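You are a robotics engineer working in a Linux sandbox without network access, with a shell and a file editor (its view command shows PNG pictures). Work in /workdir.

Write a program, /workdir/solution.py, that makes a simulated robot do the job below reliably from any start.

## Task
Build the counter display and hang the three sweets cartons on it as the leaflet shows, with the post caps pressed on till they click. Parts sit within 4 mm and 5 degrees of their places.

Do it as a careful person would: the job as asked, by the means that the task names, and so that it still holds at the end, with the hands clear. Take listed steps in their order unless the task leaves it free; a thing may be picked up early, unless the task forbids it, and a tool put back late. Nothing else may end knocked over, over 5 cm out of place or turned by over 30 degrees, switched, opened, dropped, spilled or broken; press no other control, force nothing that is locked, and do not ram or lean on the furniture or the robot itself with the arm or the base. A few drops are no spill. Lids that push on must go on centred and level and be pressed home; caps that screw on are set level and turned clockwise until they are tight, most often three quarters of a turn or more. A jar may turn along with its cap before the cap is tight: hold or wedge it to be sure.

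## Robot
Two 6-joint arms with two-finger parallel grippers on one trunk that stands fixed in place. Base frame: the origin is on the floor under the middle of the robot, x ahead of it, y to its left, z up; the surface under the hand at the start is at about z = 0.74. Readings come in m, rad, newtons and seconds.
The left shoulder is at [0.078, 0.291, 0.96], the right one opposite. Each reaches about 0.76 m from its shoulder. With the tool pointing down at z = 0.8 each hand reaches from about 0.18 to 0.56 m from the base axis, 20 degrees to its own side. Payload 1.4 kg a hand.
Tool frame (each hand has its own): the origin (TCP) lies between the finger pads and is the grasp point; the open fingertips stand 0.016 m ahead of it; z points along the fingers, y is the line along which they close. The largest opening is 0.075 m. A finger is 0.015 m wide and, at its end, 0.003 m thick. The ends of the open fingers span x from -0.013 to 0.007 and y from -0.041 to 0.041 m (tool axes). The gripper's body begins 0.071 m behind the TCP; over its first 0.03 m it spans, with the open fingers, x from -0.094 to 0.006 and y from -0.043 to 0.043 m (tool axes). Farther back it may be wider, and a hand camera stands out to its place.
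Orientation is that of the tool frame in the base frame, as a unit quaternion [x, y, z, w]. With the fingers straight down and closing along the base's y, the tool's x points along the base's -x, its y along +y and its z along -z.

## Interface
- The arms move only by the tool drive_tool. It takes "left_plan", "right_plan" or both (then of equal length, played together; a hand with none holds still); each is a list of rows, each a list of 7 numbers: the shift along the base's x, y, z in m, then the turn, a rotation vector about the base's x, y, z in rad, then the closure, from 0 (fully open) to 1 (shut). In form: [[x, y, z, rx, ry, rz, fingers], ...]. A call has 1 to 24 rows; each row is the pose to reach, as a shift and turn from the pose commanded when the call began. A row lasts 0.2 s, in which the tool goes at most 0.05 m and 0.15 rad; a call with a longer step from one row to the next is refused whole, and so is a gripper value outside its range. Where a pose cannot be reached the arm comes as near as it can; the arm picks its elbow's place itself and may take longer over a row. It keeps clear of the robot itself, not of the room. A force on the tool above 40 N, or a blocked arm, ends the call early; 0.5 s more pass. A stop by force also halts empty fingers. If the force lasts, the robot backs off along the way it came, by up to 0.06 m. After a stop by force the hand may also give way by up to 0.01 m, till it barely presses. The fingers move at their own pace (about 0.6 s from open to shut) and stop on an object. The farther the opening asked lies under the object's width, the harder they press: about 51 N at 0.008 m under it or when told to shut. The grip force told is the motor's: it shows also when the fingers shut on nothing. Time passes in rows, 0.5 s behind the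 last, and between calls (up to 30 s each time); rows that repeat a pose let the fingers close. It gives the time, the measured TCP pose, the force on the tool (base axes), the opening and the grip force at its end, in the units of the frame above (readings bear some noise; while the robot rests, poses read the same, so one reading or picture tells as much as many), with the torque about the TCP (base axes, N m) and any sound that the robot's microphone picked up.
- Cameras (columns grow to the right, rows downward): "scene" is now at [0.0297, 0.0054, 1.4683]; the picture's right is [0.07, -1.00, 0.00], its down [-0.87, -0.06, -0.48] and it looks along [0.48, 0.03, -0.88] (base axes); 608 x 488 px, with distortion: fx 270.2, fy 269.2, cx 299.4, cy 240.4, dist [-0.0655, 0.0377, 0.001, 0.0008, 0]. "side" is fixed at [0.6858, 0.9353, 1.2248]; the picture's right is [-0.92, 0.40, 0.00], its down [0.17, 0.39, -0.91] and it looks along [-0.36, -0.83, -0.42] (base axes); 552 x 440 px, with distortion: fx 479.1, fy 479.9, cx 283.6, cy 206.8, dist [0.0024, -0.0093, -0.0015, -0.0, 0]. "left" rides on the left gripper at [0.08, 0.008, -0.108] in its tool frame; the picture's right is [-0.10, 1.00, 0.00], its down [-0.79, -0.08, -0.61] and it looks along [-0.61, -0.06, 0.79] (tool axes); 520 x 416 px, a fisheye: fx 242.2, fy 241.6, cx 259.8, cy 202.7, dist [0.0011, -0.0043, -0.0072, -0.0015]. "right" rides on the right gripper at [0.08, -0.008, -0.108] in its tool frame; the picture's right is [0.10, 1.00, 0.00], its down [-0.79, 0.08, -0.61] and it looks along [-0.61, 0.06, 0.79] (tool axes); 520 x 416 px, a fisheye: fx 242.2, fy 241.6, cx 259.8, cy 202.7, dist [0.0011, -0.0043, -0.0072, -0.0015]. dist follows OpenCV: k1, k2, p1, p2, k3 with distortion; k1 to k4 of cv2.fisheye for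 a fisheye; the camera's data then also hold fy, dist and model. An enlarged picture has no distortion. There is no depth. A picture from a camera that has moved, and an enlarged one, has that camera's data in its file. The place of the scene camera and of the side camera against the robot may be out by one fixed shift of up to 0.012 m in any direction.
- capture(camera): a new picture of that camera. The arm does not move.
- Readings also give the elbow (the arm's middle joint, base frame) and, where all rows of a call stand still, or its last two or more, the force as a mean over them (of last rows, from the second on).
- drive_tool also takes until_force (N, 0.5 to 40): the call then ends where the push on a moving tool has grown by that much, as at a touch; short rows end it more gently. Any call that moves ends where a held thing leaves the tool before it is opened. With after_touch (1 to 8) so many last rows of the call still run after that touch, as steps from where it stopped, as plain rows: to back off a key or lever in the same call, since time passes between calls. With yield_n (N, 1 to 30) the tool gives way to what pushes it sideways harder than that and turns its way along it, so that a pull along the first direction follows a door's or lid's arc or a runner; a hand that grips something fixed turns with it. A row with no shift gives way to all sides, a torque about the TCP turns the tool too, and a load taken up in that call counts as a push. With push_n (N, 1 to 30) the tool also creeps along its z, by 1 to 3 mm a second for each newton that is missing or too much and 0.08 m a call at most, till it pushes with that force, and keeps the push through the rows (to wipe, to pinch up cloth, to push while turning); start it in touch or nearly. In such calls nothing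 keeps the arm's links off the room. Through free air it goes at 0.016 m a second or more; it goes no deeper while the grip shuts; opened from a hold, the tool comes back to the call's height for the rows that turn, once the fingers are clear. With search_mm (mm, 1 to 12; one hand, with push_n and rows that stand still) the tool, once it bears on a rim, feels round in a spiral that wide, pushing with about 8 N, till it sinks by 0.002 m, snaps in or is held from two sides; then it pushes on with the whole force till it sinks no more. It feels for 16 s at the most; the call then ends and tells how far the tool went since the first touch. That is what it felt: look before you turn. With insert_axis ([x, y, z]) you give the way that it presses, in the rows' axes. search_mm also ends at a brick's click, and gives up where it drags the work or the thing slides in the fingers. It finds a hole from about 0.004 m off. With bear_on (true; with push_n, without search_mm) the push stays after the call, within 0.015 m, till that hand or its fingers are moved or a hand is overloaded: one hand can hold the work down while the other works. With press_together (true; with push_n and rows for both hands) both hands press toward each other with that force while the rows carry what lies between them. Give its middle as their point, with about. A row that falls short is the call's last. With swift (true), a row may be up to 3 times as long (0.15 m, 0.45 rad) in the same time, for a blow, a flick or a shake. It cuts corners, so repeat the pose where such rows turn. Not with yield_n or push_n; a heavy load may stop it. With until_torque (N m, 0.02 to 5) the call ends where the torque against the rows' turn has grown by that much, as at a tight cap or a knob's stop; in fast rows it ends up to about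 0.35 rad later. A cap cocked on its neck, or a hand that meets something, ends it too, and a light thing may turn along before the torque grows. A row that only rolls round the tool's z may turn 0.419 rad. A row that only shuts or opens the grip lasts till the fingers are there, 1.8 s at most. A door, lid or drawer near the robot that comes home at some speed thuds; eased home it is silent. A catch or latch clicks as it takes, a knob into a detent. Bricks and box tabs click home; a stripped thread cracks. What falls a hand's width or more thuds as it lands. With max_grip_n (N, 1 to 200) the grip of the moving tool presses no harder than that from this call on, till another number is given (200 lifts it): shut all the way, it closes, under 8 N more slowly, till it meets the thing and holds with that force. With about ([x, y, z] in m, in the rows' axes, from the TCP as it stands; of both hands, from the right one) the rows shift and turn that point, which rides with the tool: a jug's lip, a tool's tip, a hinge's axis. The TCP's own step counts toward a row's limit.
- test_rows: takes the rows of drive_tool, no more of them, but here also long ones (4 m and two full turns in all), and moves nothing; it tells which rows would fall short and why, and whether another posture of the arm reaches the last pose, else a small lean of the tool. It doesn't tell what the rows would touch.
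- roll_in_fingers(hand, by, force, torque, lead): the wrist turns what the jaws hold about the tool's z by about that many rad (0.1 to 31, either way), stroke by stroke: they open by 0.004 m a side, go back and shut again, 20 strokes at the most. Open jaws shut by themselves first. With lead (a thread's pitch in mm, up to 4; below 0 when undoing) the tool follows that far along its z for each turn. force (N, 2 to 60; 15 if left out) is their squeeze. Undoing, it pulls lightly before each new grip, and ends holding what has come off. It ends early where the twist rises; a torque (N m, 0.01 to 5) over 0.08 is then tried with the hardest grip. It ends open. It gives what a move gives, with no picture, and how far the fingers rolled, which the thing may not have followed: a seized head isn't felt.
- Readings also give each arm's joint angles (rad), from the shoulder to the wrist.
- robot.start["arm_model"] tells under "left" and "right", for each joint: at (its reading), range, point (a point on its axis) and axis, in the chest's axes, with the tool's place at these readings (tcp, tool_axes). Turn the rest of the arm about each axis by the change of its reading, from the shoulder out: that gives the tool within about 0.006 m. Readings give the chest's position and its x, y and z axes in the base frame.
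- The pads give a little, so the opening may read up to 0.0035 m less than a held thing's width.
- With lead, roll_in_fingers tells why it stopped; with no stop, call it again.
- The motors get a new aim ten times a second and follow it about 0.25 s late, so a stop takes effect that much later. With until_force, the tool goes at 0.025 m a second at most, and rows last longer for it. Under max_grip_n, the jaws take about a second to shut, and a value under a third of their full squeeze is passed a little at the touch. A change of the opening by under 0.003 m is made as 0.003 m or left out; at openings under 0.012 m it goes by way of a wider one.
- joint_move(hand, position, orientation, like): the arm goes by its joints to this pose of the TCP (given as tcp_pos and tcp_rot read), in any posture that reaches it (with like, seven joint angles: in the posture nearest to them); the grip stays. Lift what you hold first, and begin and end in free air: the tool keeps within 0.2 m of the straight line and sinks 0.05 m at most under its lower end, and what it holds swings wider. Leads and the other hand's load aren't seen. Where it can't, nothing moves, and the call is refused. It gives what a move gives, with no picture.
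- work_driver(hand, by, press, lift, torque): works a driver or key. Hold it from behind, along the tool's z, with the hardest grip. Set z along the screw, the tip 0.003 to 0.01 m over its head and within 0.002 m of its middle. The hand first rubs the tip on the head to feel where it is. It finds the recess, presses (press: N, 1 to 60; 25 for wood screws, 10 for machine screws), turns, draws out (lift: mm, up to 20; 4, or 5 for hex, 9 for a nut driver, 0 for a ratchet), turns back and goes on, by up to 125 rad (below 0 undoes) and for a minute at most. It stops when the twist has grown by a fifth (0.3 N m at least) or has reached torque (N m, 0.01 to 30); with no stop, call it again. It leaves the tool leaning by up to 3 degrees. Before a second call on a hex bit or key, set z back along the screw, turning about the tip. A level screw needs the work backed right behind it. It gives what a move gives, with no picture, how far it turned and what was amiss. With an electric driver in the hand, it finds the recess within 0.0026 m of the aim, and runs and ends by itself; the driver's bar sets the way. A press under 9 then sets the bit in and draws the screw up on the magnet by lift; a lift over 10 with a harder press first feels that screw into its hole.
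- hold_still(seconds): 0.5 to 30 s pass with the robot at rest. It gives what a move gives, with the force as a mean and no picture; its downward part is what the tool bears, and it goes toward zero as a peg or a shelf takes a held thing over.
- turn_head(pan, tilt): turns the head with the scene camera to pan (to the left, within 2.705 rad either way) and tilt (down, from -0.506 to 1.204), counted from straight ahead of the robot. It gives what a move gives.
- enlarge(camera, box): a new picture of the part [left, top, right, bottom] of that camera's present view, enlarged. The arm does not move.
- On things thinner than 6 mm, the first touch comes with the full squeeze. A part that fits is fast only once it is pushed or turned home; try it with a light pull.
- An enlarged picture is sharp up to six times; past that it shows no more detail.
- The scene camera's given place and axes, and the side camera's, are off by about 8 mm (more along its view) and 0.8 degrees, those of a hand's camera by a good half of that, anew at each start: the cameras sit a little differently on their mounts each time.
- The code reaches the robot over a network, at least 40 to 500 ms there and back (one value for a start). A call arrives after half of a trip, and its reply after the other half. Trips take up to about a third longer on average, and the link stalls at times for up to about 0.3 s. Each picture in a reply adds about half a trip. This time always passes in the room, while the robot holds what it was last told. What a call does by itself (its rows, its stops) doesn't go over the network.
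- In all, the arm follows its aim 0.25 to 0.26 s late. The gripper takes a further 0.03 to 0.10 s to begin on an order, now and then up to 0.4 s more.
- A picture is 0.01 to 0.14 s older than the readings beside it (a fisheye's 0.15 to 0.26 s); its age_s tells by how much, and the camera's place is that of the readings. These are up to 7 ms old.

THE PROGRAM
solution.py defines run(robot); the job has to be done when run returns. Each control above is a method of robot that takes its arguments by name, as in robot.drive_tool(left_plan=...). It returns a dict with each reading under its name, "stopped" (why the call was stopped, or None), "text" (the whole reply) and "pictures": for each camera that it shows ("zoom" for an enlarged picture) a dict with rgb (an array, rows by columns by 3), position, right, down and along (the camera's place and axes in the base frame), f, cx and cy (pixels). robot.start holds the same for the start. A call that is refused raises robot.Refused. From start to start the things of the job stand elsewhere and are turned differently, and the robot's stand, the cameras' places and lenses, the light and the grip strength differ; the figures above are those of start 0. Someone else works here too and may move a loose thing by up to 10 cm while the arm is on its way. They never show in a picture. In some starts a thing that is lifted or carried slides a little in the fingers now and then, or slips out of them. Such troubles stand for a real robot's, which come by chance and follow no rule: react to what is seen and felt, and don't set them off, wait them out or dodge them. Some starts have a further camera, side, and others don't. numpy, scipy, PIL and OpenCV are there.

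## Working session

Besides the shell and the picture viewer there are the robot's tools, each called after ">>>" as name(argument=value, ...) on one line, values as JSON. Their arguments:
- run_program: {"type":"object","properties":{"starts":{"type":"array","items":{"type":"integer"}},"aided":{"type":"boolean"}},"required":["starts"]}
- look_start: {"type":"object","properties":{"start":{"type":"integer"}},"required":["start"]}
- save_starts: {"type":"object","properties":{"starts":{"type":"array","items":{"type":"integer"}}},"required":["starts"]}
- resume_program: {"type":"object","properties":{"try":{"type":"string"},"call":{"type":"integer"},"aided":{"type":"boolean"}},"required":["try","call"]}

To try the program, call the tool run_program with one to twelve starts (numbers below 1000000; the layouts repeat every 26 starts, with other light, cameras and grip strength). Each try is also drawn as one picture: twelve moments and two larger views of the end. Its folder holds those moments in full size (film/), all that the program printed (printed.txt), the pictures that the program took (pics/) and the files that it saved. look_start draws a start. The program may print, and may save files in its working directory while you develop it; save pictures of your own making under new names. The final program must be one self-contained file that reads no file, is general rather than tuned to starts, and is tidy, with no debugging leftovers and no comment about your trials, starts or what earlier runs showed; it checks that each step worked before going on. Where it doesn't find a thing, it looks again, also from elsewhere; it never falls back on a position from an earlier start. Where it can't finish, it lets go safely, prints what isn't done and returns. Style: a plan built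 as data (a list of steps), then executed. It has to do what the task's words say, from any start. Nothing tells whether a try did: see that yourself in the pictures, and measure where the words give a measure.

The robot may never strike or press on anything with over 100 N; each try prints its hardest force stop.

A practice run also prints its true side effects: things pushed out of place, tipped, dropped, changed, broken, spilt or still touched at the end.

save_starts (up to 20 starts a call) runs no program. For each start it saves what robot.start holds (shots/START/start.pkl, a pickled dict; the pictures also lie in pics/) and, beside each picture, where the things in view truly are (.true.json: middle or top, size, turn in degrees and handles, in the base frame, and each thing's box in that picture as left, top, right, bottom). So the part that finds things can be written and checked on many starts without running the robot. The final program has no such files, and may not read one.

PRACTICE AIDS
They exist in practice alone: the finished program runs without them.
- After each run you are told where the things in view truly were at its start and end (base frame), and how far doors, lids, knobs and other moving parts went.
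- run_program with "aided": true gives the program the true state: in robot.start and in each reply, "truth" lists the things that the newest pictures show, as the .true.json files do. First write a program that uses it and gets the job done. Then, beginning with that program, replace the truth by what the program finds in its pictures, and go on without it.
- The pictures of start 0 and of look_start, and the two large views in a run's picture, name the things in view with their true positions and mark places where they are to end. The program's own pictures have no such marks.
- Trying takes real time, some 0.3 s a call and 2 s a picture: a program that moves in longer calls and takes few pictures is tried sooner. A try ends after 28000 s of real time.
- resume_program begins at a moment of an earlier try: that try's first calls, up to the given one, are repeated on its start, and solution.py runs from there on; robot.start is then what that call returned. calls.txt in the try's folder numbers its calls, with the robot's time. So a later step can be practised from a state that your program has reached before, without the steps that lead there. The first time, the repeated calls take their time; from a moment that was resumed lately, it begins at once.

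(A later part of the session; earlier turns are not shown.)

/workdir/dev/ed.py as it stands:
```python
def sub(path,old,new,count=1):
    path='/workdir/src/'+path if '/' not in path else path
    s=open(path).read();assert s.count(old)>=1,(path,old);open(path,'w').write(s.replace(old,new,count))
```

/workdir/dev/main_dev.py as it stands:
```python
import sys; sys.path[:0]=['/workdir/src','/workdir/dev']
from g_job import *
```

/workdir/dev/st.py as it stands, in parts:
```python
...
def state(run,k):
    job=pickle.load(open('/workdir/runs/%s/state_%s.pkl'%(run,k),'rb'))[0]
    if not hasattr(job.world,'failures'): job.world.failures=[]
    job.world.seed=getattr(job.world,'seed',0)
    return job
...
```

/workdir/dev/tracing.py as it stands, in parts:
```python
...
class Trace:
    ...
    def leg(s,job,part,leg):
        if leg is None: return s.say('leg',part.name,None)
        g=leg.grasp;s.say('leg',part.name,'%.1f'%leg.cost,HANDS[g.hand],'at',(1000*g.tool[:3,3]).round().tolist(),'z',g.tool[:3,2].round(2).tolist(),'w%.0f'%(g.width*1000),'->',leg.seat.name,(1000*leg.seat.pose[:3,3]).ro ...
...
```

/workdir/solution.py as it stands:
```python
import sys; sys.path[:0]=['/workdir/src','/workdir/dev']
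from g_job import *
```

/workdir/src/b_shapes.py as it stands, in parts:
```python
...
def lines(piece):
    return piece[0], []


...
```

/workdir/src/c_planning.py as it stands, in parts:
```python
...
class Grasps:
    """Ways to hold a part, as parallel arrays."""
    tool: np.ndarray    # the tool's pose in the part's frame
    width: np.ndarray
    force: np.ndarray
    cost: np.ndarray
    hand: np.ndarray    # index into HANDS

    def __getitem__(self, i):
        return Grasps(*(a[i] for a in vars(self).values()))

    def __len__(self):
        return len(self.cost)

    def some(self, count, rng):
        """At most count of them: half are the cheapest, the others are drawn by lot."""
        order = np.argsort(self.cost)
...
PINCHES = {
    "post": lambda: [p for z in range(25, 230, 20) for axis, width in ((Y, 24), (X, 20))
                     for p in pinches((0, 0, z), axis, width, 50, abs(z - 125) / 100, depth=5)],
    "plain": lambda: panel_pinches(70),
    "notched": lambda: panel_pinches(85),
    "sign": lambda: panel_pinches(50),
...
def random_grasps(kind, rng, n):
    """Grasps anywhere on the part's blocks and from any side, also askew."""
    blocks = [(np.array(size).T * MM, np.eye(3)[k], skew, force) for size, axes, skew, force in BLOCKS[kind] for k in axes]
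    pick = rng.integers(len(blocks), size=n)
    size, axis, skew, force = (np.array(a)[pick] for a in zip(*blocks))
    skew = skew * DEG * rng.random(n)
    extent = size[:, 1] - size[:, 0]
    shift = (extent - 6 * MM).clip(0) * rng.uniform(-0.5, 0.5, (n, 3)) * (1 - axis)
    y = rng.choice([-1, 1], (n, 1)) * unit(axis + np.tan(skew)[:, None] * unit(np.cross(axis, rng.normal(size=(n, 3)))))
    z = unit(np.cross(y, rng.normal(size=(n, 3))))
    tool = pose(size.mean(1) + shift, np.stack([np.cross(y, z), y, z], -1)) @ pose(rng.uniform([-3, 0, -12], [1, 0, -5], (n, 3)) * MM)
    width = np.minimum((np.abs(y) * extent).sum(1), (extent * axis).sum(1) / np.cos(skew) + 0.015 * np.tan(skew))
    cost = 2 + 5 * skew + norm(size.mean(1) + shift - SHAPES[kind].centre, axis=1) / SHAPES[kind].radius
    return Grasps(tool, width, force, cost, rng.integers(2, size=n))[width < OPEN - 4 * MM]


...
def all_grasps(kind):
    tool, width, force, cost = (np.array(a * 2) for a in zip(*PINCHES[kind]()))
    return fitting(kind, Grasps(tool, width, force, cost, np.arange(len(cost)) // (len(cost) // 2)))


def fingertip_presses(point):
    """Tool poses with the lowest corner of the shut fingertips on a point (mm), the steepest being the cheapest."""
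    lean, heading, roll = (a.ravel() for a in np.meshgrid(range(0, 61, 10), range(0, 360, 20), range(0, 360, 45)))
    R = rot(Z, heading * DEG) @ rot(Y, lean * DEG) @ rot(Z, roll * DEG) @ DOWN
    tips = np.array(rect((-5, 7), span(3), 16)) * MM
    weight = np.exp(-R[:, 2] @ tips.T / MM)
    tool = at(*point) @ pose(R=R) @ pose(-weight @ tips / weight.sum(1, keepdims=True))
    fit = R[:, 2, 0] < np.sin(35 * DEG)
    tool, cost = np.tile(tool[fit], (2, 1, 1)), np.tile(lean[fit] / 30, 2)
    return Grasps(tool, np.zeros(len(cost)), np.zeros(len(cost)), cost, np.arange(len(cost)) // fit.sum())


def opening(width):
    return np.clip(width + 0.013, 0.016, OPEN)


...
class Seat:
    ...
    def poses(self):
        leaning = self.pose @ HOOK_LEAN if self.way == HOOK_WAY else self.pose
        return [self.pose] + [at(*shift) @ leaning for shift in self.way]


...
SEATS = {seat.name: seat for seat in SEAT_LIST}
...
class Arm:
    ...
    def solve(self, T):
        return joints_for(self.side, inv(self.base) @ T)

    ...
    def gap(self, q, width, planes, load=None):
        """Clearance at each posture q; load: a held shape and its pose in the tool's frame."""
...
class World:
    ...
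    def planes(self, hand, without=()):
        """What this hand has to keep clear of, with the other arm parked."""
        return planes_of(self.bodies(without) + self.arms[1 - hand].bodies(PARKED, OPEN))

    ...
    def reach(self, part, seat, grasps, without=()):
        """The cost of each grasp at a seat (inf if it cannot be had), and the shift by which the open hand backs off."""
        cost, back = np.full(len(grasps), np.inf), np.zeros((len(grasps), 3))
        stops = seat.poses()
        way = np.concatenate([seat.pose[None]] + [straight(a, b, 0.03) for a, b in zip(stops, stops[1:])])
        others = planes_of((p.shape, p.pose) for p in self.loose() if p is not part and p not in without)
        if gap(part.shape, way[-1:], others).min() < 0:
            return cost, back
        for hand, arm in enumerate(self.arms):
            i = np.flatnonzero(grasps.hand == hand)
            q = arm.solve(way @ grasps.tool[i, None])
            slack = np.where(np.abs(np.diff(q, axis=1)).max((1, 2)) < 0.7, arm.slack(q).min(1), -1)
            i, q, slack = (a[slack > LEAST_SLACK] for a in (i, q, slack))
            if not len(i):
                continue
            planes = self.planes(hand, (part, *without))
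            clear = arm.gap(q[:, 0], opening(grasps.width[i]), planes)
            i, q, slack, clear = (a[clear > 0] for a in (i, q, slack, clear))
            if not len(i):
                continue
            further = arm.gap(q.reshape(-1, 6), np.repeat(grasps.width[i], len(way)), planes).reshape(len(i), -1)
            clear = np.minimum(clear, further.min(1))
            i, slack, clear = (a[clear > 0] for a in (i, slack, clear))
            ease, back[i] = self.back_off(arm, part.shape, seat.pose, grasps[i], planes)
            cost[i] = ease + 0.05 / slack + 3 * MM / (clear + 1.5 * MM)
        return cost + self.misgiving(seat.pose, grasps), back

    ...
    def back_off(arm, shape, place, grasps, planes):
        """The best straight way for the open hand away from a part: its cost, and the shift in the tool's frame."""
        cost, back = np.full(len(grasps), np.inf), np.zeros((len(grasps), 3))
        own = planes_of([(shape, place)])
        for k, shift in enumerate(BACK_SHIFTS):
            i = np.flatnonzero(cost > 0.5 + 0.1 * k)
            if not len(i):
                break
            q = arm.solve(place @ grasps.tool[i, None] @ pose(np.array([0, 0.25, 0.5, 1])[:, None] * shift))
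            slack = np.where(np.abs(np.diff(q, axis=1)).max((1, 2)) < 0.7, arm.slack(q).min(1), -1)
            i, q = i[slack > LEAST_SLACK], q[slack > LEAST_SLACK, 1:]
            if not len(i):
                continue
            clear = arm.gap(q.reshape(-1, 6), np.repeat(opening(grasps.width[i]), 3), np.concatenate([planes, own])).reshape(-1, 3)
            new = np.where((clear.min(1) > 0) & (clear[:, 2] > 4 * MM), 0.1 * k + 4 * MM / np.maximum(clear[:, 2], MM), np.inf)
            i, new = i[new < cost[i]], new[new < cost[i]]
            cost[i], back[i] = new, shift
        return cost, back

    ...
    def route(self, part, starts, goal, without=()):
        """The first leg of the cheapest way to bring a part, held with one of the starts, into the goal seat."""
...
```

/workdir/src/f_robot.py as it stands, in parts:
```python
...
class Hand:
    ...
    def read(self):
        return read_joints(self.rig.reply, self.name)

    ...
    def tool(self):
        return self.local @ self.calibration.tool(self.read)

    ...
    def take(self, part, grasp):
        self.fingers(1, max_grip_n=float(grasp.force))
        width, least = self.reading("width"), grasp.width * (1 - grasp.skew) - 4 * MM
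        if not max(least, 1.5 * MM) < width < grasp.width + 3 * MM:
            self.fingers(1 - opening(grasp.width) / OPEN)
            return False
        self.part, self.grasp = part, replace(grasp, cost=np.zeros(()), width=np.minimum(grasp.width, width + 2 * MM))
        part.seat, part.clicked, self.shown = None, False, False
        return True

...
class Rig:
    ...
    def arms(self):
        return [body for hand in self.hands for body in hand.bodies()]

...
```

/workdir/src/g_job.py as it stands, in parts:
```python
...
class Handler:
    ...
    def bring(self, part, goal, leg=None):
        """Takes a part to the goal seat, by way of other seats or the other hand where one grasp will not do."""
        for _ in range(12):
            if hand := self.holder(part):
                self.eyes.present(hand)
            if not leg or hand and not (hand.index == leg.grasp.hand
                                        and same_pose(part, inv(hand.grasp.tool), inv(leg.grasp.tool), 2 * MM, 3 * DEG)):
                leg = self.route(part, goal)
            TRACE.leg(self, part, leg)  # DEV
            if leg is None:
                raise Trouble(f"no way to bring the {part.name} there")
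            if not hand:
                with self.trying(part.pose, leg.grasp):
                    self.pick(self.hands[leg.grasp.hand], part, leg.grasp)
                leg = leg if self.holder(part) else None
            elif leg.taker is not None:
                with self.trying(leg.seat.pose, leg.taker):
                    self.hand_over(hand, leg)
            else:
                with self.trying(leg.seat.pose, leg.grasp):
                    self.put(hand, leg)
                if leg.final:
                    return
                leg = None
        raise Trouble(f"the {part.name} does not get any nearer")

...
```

```bash
cd /workdir; cat > /tmp/e2.py <<'E'
from ed import sub
sub('c_planning.py','''    hand: np.ndarray    # index into HANDS
''','''    hand: np.ndarray    # index into HANDS
    leeway: np.ndarray  # how much of the safety margins may be used up, once the grasp has been taken
''')
sub('c_planning.py','Grasps(tool, width, force, cost, rng.integers(2, size=n))','Grasps(tool, width, force, cost, rng.integers(2, size=n), 0 * cost)')
sub('c_planning.py','np.arange(len(cost)) // (len(cost) // 2)))','np.arange(len(cost)) // (len(cost) // 2), 0 * cost))')
sub('c_planning.py','Grasps(tool, np.zeros(len(cost)), np.zeros(len(cost)), cost, np.arange(len(cost)) // fit.sum())','Grasps(tool, 0 * cost, 0 * cost, cost, np.arange(len(cost)) // fit.sum(), 0 * cost)')
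sub('c_planning.py','''arm.slack(q).min(1), -1)
            i, q, slack = (a''','''arm.slack(q).min(1) + 12 * grasps.leeway[i], -1)
            i, q, slack = (a''')
sub('c_planning.py','''            clear = arm.gap(q[:, 0], opening(grasps.width[i]), planes)
''','''            clear = arm.gap(q[:, 0], opening(grasps.width[i]), planes) + grasps.leeway[i]
''')
sub('c_planning.py','np.minimum(clear, further.min(1))','np.minimum(clear, further.min(1) + grasps.leeway[i])')
sub('c_planning.py','''arm.slack(q).min(1), -1)
            i, q = i[''','''arm.slack(q).min(1) + 12 * grasps.leeway[i], -1)
            i, q = i[''')
sub('c_planning.py','''np.concatenate([planes, own])).reshape(-1, 3)
''','''np.concatenate([planes, own])).reshape(-1, 3)
            clear += grasps.leeway[i, None]
''')
sub('f_robot.py','replace(grasp, cost=np.zeros(()), width=np.minimum(grasp.width, width + 2 * MM))','replace(grasp, cost=np.zeros(()), leeway=np.array(1.5 * MM), width=np.minimum(grasp.width, width + 2 * MM))')
sub('g_job.py','''                leg = self.route(part, goal)
''','''                planned, leg = leg, self.route(part, goal)
                if planned and planned.final and leg and not leg.final:
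                    self.world.failures.append((planned.grasp.hand, planned.seat.pose @ planned.grasp.tool))
''')
E
PYTHONPATH=dev python3 /tmp/e2.py; cd dev; cat > h2.py <<'E'
from st import *
import c_planning
job=state('020_start163',13);w=job.world;w.grasps={k:all_grasps(k) for k in PINCHES}
part=[p for p in w.parts if p.colour=='yellow'][0];leg=job.handler.route(part,SEATS['peg 1']);g=leg.grasp;print(leg.cost,g.tool[:3,3],leg.seat.name)
arm=w.arms[g.hand]
for d in ((0,0,0),(1,1,-2),(2,1,-1),(-2,0,2)):
  for lee in (0,.0015):
    h=replace(g,tool=at(*d)@g.tool,leeway=np.array(lee));q=arm.solve(np.array(leg.seat.poses())@h.tool)
    print(d,lee,w.reach(part,leg.seat,h[None])[0],arm.slack(q).min().round(3),arm.gap(q[:1],opening(g.width),w.planes(g.hand,[part])).round(4))
E
python3 h2.py 2>&1 | tail -9; grep -n "REACH\|out of reach" -B12 ../runs/020_start163/trace.txt | grep "look\|leg" | cut -c1-220 | tail -3
```

```text
3.1258239272297392 [0.003 0.    0.043] peg 1
(0, 0, 0) 0 [2.377] 0.499 [0.]
(0, 0, 0) 0.0015 [1.395] 0.499 [0.]
(1, 1, -2) 0 [inf] 0.506 [-0.001]
(1, 1, -2) 0.0015 [1.772] 0.506 [-0.001]
(2, 1, -1) 0 [inf] 0.507 [-0.002]
(2, 1, -1) 0.0015 [inf] 0.507 [-0.002]
(-2, 0, 2) 0 [inf] 0.493 [-0.002]
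(-2, 0, 2) 0.0015 [inf] 0.493 [-0.002]
267-[269 492/533] look059 l m0.65/413 cam[0.0 -0.4 0.3 -0.0 0.1 0.1] | sign q0.61 d[-0.1 0.2 -0.4 0.0 0.3 0.2] ERR[0.4, 0.4, -0.8] yaw0 tilt 0/0
268-[269 492/533] leg sign 3.7 left at [0.0, -5.0, 42.0] z [0.0, 0.71, -0.71] w6 -> grooves sign [25.0, 0.0, 200.0]
270-[275 503/548] look060 l m0.61/548 cam[0.7 -0.4 -1.0 0.0 0.1 -0.1] | sign q0.72 d[-0.2 -0.5 -0.0 0.0 0.5 -0.2] ERR[1.6, 0.0, 0.3] yaw0 tilt 0/0 | post q0.63 d[0.7 -0.2 0.3 -0.1 0.1 0.2] ERR[1.0, -0.2, -0.1] yaw-0 tilt
```

```bash
cd /workdir; sed -i 's/12 \* grasps.leeway/10 * grasps.leeway/g' src/c_planning.py; sed -i 's/leeway=np.array(1.5 \* MM)/leeway=np.array(2.5 * MM)/' src/f_robot.py; sed -n 1,40p src/a_geometry.py; grep -n "^def \|^class \|^[A-Z_, ]* =" src/a_geometry.py | cut -d'(' -f1 | cut -c1-40 | tr '\n' ' '; grep -n "DEV" src/*.py | grep -v "TRACE\.\|import" | cut -c1-120; python3 -m pyflakes --version 2>&1 | head -1
```

```text
"""Builds the counter display of the leaflet and hangs the three sweets cartons on it.

All planning is done in the kit frame: origin under the middle of the stand's foot, on the mat,
x away from the robot, z up. Parts are measured in mm and kept in m.
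"""
import collections
import contextlib
import copy
import functools
import itertools
from dataclasses import dataclass, field, replace

import cv2
import numpy as np
from numpy.lib.stride_tricks import sliding_window_view
from scipy.linalg import block_diag
from scipy.sparse.csgraph import dijkstra
from scipy.spatial import ConvexHull
from scipy.spatial.transform import Rotation

# ---------------------------------------------------------------- geometry

X, Y, Z = np.eye(3)
MM = 0.001
DEG = np.pi / 180
HANDS = ("left", "right")
norm = np.linalg.norm


def unit(v):
    return np.asarray(v, float) / norm(v, axis=-1, keepdims=True)


def ramp(value, none, full):
    return np.clip((value - none) / (full - none), 0, 1)


def rot(axis, angle):
    """Turn about a unit axis; an array of angles gives an array of matrices."""
    K = np.array([[0, -axis[2], axis[1]], [axis[2], 0, -axis[0]], [-axis[1], axis[0], 0]], float)
23:X, Y, Z = np.eye 24:MM = 0.001 25:DEG = np.pi / 180 26:HANDS =  30:def unit 34:def ramp 38:def rot 40:    K = np.array 45:def pose 47:    T = np.zeros 52:def at 56:def turn 60:def inv 61:    R = np.swapaxes 65:def apply 66:    P = np.asarray 71:def twist 75:def untwist 79:def step_between 84:def sigmas 88:def straight 92:    D = twist 98:DOWN = np.diag 99:JOINT_LOW = np.array 100:JOINT_HIGH = np.array 101:UPPER, FOREARM, WRIST = 0.264, np.ar 102:FORE_ANGLE = np.arctan2 103:WRIST_TO_TCP = np.array 104:STIFFNESS = np.array 105:PARKED = np.array 108:def links 120:def joints_for 122:    R = T[..., :3, :3] 123:    W = T[..., :3, 3] - R @ WRIST_TO 125:    R = rot 132:    M = rot 137:def gravity_load 139:    F = links src/e_finding.py:308:    DEBUG.append((1, match, tint, 0, T, views))  # DEV
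src/e_finding.py:348:        DEBUG.append((odds * match * np.sqrt(max(vote, 0)), match, vote, (wobble, 0.9 if loose else
src/e_finding.py:357:DEBUG = []  # DEV
python3.13: No module named pyflakes
```

```bash
cd /workdir; sed -i 's/from dataclasses import dataclass, field, replace/from dataclasses import dataclass, replace/; /from scipy.sparse.csgraph import dijkstra/d' src/a_geometry.py; cat > build.py <<'E'
"""Joins src/*.py into solution.py, without the development lines."""
import ast, collections, glob, re
parts = ["\n".join(l for l in open(f).read().split("\n") if not l.rstrip().endswith("# DEV")).strip("\n") for f in sorted(glob.glob("/workdir/src/*.py"))]
text = re.sub(r"\n{4,}", "\n\n\n", "\n\n\n".join(parts)) + "\n"
tree = ast.parse(text)
words = collections.Counter(re.findall(r"[A-Za-z_]\w*", text))
names = set()
for node in ast.walk(tree):
    if isinstance(node, (ast.FunctionDef, ast.ClassDef)): names.add(node.name)
    elif isinstance(node, ast.Name) and isinstance(node.ctx, ast.Store): names.add(node.id)
    elif isinstance(node, ast.alias): names.add(node.asname or node.name)
    elif isinstance(node, ast.arg): names.add(node.arg)
print("unused:", sorted(n for n in names if words[n] == 1 and n not in ("run",) and not n.startswith("__")))
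assert "TRACE" not in text and "DEBUG" not in text
open("/workdir/solution.py", "w").write(text)
print(len(text.split("\n")), "lines; longest", max(map(len, text.split("\n"))))
E
python3 build.py
```

```text
unused: []
2630 lines; longest 155
```

>>> run_program(starts=[1000])

```text
start 1000: the program ran to its end; ended at 947 s after 620 calls; force stops 0; side effects: none; picture: runs/021_start1000/film.png
truly, at the start (base frame, m): grooved post middle [0.56, -0.2, 0.874], turned -90.0 degrees; grooved post middle [0.56, -0.29, 0.874], turned -90.0 degrees; plain pegboard middle [0.435, 0.345, 0.784], turned -90.0 degrees; notched pegboard middle [0.525, 0.345, 0.791], turned -90.0 degrees; header sign middle [0.345, 0.345, 0.774], turned -90.0 degrees; display hook middle [0.438, -0.19, 0.781], turned -90.0 degrees; red sweets carton middle [0.284, -0.178, 0.797], turned 180.0 degrees; display hook middle [0.438, -0.26, 0.781], turned -90.0 degrees; yellow sweets carton middle [0.481, -0.392, 0.797], turned -46.0 degrees; display hook middle [0.438, -0.33, 0.781], turned -90.0 degrees; pink sweets carton middle [0.303, -0.268, 0.797], turned -160.0 degrees; post cap middle [0.303, 0.362, 0.757], turned 176.0 degrees; post cap middle [0.35, -0.205, 0.757], turned 55.0 degrees; stand board middle [0.435, 0.03, 0.769], turned -90.0 degrees; stand foot middle [0.465, 0.03, 0.771], turned -90.0 degrees
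truly, at the end (base frame, m): grooved post middle [0.489, 0.15, 0.884], turned -90.0 degrees; grooved post middle [0.489, -0.09, 0.884], turned -90.0 degrees; plain pegboard middle [0.49, 0.029, 0.829], turned -90.0 degrees; notched pegboard middle [0.489, 0.03, 0.906], turned -90.0 degrees; header sign middle [0.487, 0.03, 0.974], turned -90.0 degrees; display hook middle [0.461, 0.1, 0.922], turned -90.0 degrees; red sweets carton middle [0.451, 0.1, 0.872], turned -91.0 degrees; display hook middle [0.461, 0.03, 0.922], turned -90.0 degrees; yellow sweets carton middle [0.454, 0.03, 0.872], turned -88.0 degrees; display hook middle [0.461, -0.041, 0.922], turned -90.0 degrees; pink sweets carton middle [0.453, -0.041, 0.872], turned -91.0 degrees; post cap middle [0.488, 0.15, 1.009], turned 90.0 degrees; post cap middle [0.488, -0.09, 1.009], turned -90.0 degrees
Setback: the sign does not go into place.
```

View /workdir/runs/021_start1000/film.png

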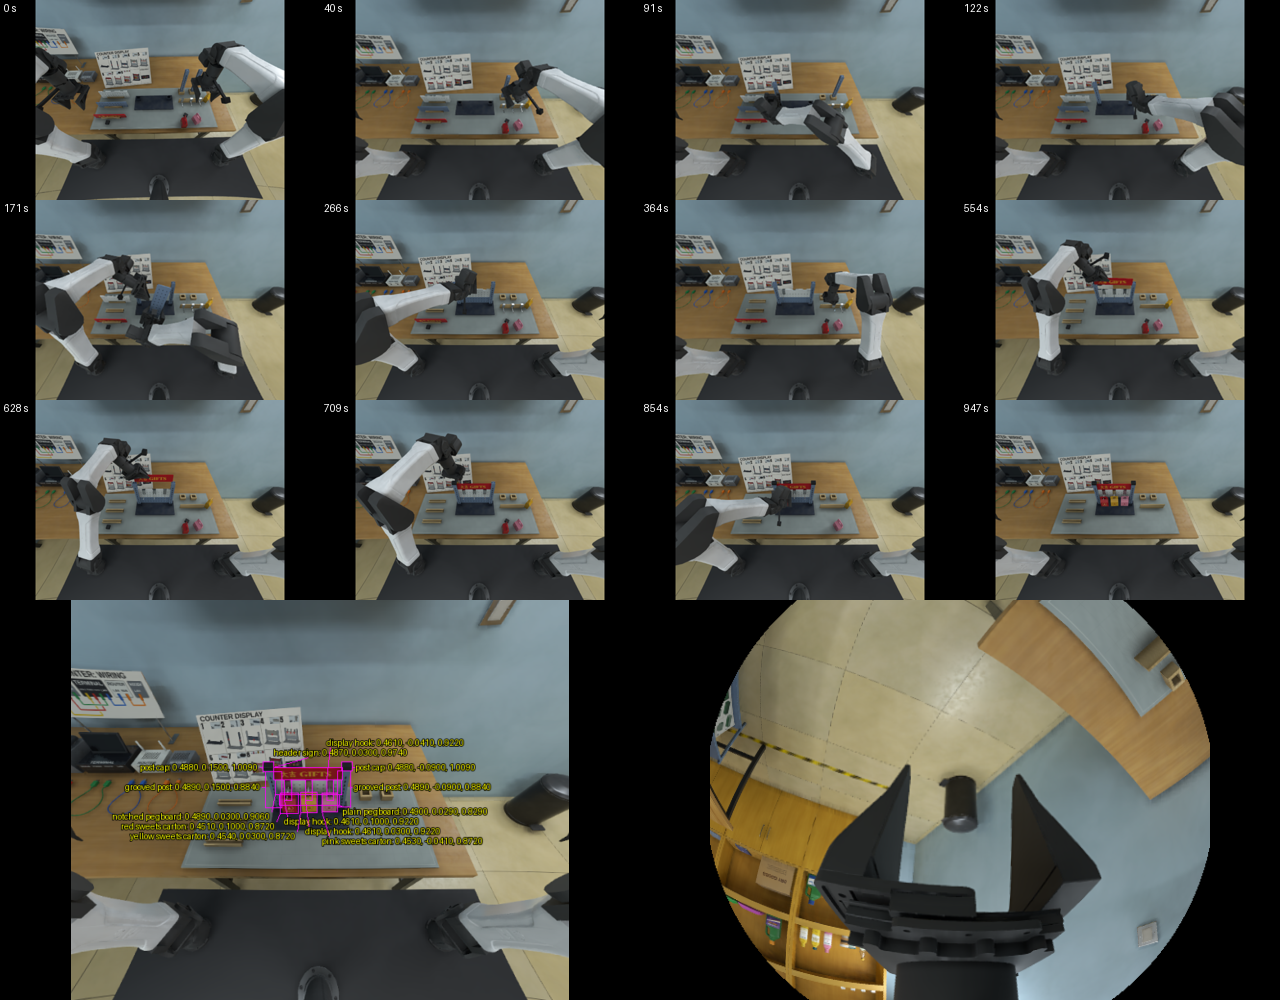

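```bash
cd /workdir; cp solution.py dev/built_021.py; cat runs/021_start1000/printed.txt; grep -c . runs/021_start1000/calls.txt; sed -n 255,262p runs/021_start1000/calls.txt | cut -c1-200
```

```text
Setback: the sign does not go into place.
620
255 417.0 s drive_tool
256 418.6 s drive_tool
257 418.8 s capture
258 419.2 s enlarge
259 419.6 s enlarge
260 421.9 s drive_tool
261 424.1 s drive_tool
262 424.3 s capture
```

```bash
cd /workdir; cp dev/main_dev.py solution.py
```

```text
(no output)
```

>>> run_program(starts=[1000,164,177,158], aided=true)

```text
start 1000: the program ran to its end; ended at 783 s after 485 calls; force stops 0; side effects: none; picture: runs/022_start1000/film.png
truly, at the start (base frame, m): grooved post middle [0.56, -0.2, 0.874], turned -90.0 degrees; grooved post middle [0.56, -0.29, 0.874], turned -90.0 degrees; plain pegboard middle [0.435, 0.345, 0.784], turned -90.0 degrees; notched pegboard middle [0.525, 0.345, 0.791], turned -90.0 degrees; header sign middle [0.345, 0.345, 0.774], turned -90.0 degrees; display hook middle [0.438, -0.19, 0.781], turned -90.0 degrees; red sweets carton middle [0.284, -0.178, 0.797], turned 180.0 degrees; display hook middle [0.438, -0.26, 0.781], turned -90.0 degrees; yellow sweets carton middle [0.481, -0.392, 0.797], turned -46.0 degrees; display hook middle [0.438, -0.33, 0.781], turned -90.0 degrees; pink sweets carton middle [0.303, -0.268, 0.797], turned -160.0 degrees; post cap middle [0.303, 0.362, 0.757], turned 176.0 degrees; post cap middle [0.35, -0.205, 0.757], turned 55.0 degrees; stand board middle [0.435, 0.03, 0.769], turned -90.0 degrees; stand foot middle [0.465, 0.03, 0.771], turned -90.0 degrees
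truly, at the end (base frame, m): grooved post middle [0.489, 0.15, 0.884], turned -90.0 degrees; grooved post middle [0.489, -0.09, 0.884], turned -90.0 degrees; plain pegboard middle [0.49, 0.029, 0.829], turned 90.0 degrees; notched pegboard middle [0.489, 0.03, 0.906], turned -90.0 degrees; header sign middle [0.489, 0.03, 0.974], turned -90.0 degrees; display hook middle [0.461, 0.1, 0.922], turned -90.0 degrees; red sweets carton middle [0.452, 0.1, 0.872], turned -90.0 degrees; display hook middle [0.461, 0.029, 0.922], turned -90.0 degrees; yellow sweets carton middle [0.454, 0.029, 0.872], turned -88.0 degrees; display hook middle [0.461, -0.041, 0.922], turned -90.0 degrees; pink sweets carton middle [0.453, -0.041, 0.872], turned -90.0 degrees; post cap middle [0.489, 0.15, 1.009], turned -90.0 degrees; post cap middle [0.489, -0.09, 1.009], turned 90.0 degrees
Setback: the right hand did not get hold of the cap.

start 164: the program ran to its end; ended at 898 s after 588 calls; force stops 0; side effects: none; picture: runs/022_start164/film.png
truly, at the start (base frame, m): grooved post middle [0.61, -0.1, 0.874], turned -90.0 degrees; grooved post middle [0.61, -0.19, 0.874], turned -90.0 degrees; plain pegboard middle [0.485, 0.445, 0.784], turned -90.0 degrees; notched pegboard middle [0.575, 0.445, 0.791], turned -90.0 degrees; header sign middle [0.395, 0.445, 0.774], turned -90.0 degrees; display hook middle [0.488, -0.09, 0.781], turned -90.0 degrees; red sweets carton middle [0.403, -0.08, 0.797], turned -18.0 degrees; display hook middle [0.488, -0.16, 0.781], turned -90.0 degrees; yellow sweets carton middle [0.393, 0.054, 0.797], turned -150.0 degrees; display hook middle [0.488, -0.23, 0.781], turned -90.0 degrees; pink sweets carton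 middle [0.571, -0.28, 0.797], turned 152.0 degrees; post cap middle [0.371, -0.025, 0.757], turned -91.0 degrees; post cap middle [0.301, 0.246, 0.755], turned 53.0 degrees; stand board middle [0.485, 0.13, 0.769], turned -90.0 degrees; stand foot middle [0.515, 0.13, 0.771], turned -90.0 degrees
truly, at the end (base frame, m): grooved post middle [0.539, 0.25, 0.884], turned -90.0 degrees; grooved post middle [0.539, 0.01, 0.884], turned -90.0 degrees; plain pegboard middle [0.54, 0.13, 0.829], turned 90.0 degrees; notched pegboard middle [0.539, 0.13, 0.906], turned -90.0 degrees; header sign middle [0.538, 0.129, 0.974], turned -90.0 degrees; display hook middle [0.511, 0.2, 0.922], turned -90.0 degrees; red sweets carton middle [0.499, 0.2, 0.872], turned 89.0 degrees; display hook middle [0.511, 0.131, 0.922], turned -90.0 degrees; yellow sweets carton middle [0.502, 0.13, 0.872], turned -90.0 degrees; display hook middle [0.511, 0.06, 0.922], turned -90.0 degrees; pink sweets carton middle [0.505, 0.059, 0.872], turned 90.0 degrees; post cap middle [0.539, 0.01, 1.009], turned -89.0 degrees; post cap middle [0.539, 0.25, 1.009], turned 90.0 degrees
Setback: the hook slipped out of the right hand.
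Setback: the hook is not where it was.
Setback: the cap slipped out of the left hand.

start 177: the program ran to its end; ended at 710 s after 484 calls; force stops 0; side effects: none; picture: runs/022_start177/film.png
truly, at the start (base frame, m): grooved post middle [0.56, -0.3, 0.874], turned -90.0 degrees; grooved post middle [0.56, -0.39, 0.874], turned -90.0 degrees; plain pegboard middle [0.435, 0.245, 0.784], turned -90.0 degrees; notched pegboard middle [0.525, 0.245, 0.791], turned -90.0 degrees; header sign middle [0.345, 0.245, 0.774], turned -90.0 degrees; display hook middle [0.438, -0.29, 0.781], turned -90.0 degrees; red sweets carton middle [0.324, -0.19, 0.797], turned -93.0 degrees; display hook middle [0.438, -0.36, 0.781], turned -90.0 degrees; yellow sweets carton middle [0.293, -0.362, 0.797], turned 147.0 degrees; display hook middle [0.438, -0.43, 0.781], turned -90.0 degrees; pink sweets carton middle [0.326, -0.115, 0.797], turned -178.0 degrees; post cap middle [0.246, -0.055, 0.753], turned 9.0 degrees; post cap middle [0.345, 0.001, 0.757], turned -79.0 degrees; stand board middle [0.435, -0.07, 0.769], turned -90.0 degrees; stand foot middle [0.465, -0.07, 0.771], turned -90.0 degrees
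truly, at the end (base frame, m): grooved post middle [0.489, 0.05, 0.884], turned -90.0 degrees; grooved post middle [0.489, -0.19, 0.884], turned -90.0 degrees; plain pegboard middle [0.49, -0.071, 0.829], turned 90.0 degrees; notched pegboard middle [0.489, -0.069, 0.906], turned -90.0 degrees; header sign middle [0.488, -0.07, 0.974], turned -90.0 degrees; display hook middle [0.461, 0.001, 0.922], turned -90.0 degrees; red sweets carton middle [0.452, 0.002, 0.872], turned 92.0 degrees; display hook middle [0.461, -0.069, 0.922], turned -90.0 degrees; yellow sweets carton middle [0.453, -0.069, 0.872], turned 89.0 degrees; display hook middle [0.461, -0.139, 0.922], turned -90.0 degrees; pink sweets carton middle [0.453, -0.139, 0.872], turned -90.0 degrees; post cap middle [0.488, -0.19, 1.009], turned -90.0 degrees; post cap middle [0.488, 0.05, 1.009], turned -90.0 degrees

start 158: the program ran to its end; ended at 792 s after 513 calls; force stops 0; side effects: none; picture: runs/022_start158/film.png
truly, at the start (base frame, m): grooved post middle [0.61, -0.15, 0.874], turned -90.0 degrees; grooved post middle [0.61, -0.24, 0.874], turned -90.0 degrees; plain pegboard middle [0.485, 0.395, 0.784], turned -90.0 degrees; notched pegboard middle [0.575, 0.395, 0.791], turned -90.0 degrees; header sign middle [0.395, 0.395, 0.774], turned -90.0 degrees; display hook middle [0.488, -0.14, 0.781], turned -90.0 degrees; red sweets carton middle [0.41, 0.144, 0.797], turned -95.0 degrees; display hook middle [0.488, -0.21, 0.781], turned -90.0 degrees; yellow sweets carton middle [0.741, -0.229, 0.757], turned 74.0 degrees; display hook middle [0.488, -0.28, 0.781], turned -90.0 degrees; pink sweets carton middle [0.357, -0.115, 0.797], turned -62.0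 degrees; post cap middle [0.407, -0.018, 0.757], turned -99.0 degrees; post cap middle [0.366, -0.178, 0.757], turned -135.0 degrees; stand board middle [0.485, 0.08, 0.769], turned -90.0 degrees; stand foot middle [0.515, 0.08, 0.771], turned -90.0 degrees
truly, at the end (base frame, m): grooved post middle [0.539, 0.2, 0.884], turned -90.0 degrees; grooved post middle [0.539, -0.04, 0.884], turned -90.0 degrees; plain pegboard middle [0.54, 0.08, 0.829], turned -90.0 degrees; notched pegboard middle [0.539, 0.081, 0.906], turned -90.0 degrees; header sign middle [0.538, 0.081, 0.974], turned -90.0 degrees; display hook middle [0.511, 0.152, 0.922], turned -90.0 degrees; red sweets carton middle [0.503, 0.152, 0.872], turned -89.0 degrees; display hook middle [0.511, 0.082, 0.922], turned -90.0 degrees; yellow sweets carton middle [0.502, 0.082, 0.872], turned 88.0 degrees; display hook middle [0.511, 0.011, 0.922], turned -90.0 degrees; pink sweets carton middle [0.502, 0.011, 0.872], turned -90.0 degrees; post cap middle [0.538, 0.201, 1.009], turned -90.0 degrees; post cap middle [0.538, -0.04, 1.009], turned -90.0 degrees
```

```bash
cd /workdir; ls; ls runs | tail -12; wc -l src/*
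```

```text
build.py
dev
layouts.py
mont.py
pics
runs
shots
solution.py
src
start0
019_start137
019_start144
019_start147
019_start149
020_start162
020_start163
020_start173
021_start1000
022_start1000
022_start158
022_start164
022_start177
      0 src/__pycache__
    147 src/a_geometry.py
    238 src/b_shapes.py
    729 src/c_planning.py
    224 src/d_vision.py
    372 src/e_finding.py
    305 src/f_robot.py
    648 src/g_job.py
   2663 totalwc: src/__pycache__: Is a directory
```

```bash
cd /workdir; cat dev/sum.sh; dev/sum.sh '022*' | cut -c1-220 | head -80
```

```text
#!/bin/bash
# sum.sh GLOB : compact summary of runs
for d in /workdir/runs/$1; do s=${d##*start}; echo "== ${d##*/} layout $((s%26)) last: $(tail -1 $d/trace.txt | cut -d']' -f1)] $(grep -v Setback $d/printed.txt | tr '\n' ' ' | cut -c1-200)"
grep -h "probe\|leg \|entered\|TROUBLE\|gone\|rub end\|seek\|FLIP\|blocker\|out of reach\|stopped in\| None  " $d/trace.txt | sed 's/^\[\([0-9]*\) [^]]*\] */\1 /' | awk '
$2=="leg"{s=$0; sub(/.*-> /,"",s); sub(/ \[.*/,"",s); k=$3">"s; if(k!=last) printf " | %s %s",$1,k; last=k; next}
$2=="probe"{if($3<6||bad){printf " %s",$3; bad=($3<6)}; next} $2=="entered"{if($3>3.5) printf " E%s",$3; next}
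$2=="drive"{ if($0~/out of reach/) printf " <%s REACH>",$1; else printf " <%s STOP>",$1; next}
{printf " <%s>",substr($0,1,80); last=""} END{print ""}'; done
== 022_start1000 layout 12 last: [485 783/828] 
 | 30 post>socket 0 | 51 post>socket 1 | 73 plain>air | 100 plain>grooves plain | 114 notched>grooves notched | 143 hook>air | 174 hook>notch 0 | 188 hook>air | 219 hook>notch 1 | 235 hook>notch 2 | 264 sign>air | 293 si
== 022_start158 layout 2 last: [513 791/841] 
 | 30 post>socket 0 4.6 8.8 | 59 post>socket 1 | 80 plain>air | 111 plain>grooves plain | 133 notched>grooves notched | 162 hook>air | 195 hook>notch 0 | 210 hook>notch 1 | 237 hook>notch 2 | 264 sign>air | 296 sign>groo
== 022_start164 layout 8 last: [588 898/971] 
 | 30 post>socket 0 | 57 post>socket 1 | 82 plain>air | 113 plain>grooves plain | 130 notched>grooves notched | 159 hook>air | 191 hook>notch 0 | 207 hook>notch 1 | 233 hook>notch 2 <244 STOP> <244 TROUBLE the hook slipp
== 022_start177 layout 21 last: [484 709/768] 
 | 30 post>socket 0 | 54 post>socket 1 | 77 plain>air | 106 plain>grooves plain | 121 notched>grooves notched | 147 hook>notch 0 | 173 hook>air | 201 hook>notch 1 | 217 hook>notch 2 | 244 sign>air | 270 sign>grooves sign
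```

```bash
cd /workdir; dev/sum.sh '022*' | cut -c200-900
```

```text
264 sign>air | 293 sign>grooves sign | 308 cap>top 0 2.1 7.6 | 351 cap>table <359 TROUBLE the right hand did not get hold of the cap > <361 gone cap> | 369 cap>top 1 5.1 | 411 red>peg 0 | 436 yellow>peg 1 | 459 pink>peg 2

n>air | 296 sign>grooves sign | 310 cap>top 0 | 353 cap>table | 374 cap>top 1 5.1 | 416 red>peg 0 | 440 yellow>table | 458 yellow>peg 1 | 485 pink>peg 2

ROUBLE the hook slipped out of the right hand > | 256 hook>notch 2 <260 found hook None  v0.27 m0.53(t91) v0.27 m0.53(t91) v0.27 m0.53(t91)> <260 TROUBLE the hook is not where it was > | 270 hook>notch 2 | 298 sign>air | 328 sign>grooves sign | 345 cap>table | 373 cap>top 0 | 417 cap>top 1 <430 seek in hand 0.69 0.76 [-0. -0. -1. -1.  3. -2.]> <433 seek in hand 0.68 0.76 [-0. -0. -1. -1.  2. -2.]> | 436 cap>top 1 <437 STOP> <437 TROUBLE the cap slipped out of the left hand > | 450 cap>top 1 4.0 | 491 red>peg 0 | 518 yellow>table | 535 yellow>peg 1 | 560 pink>peg 2

270 sign>grooves sign | 295 cap>top 0 5.5 | 338 cap>table | 355 cap>top 1 7.4 | 397 red>table | 415 red>peg 0 | 437 yellow>peg 1 | 460 pink>peg 2
```

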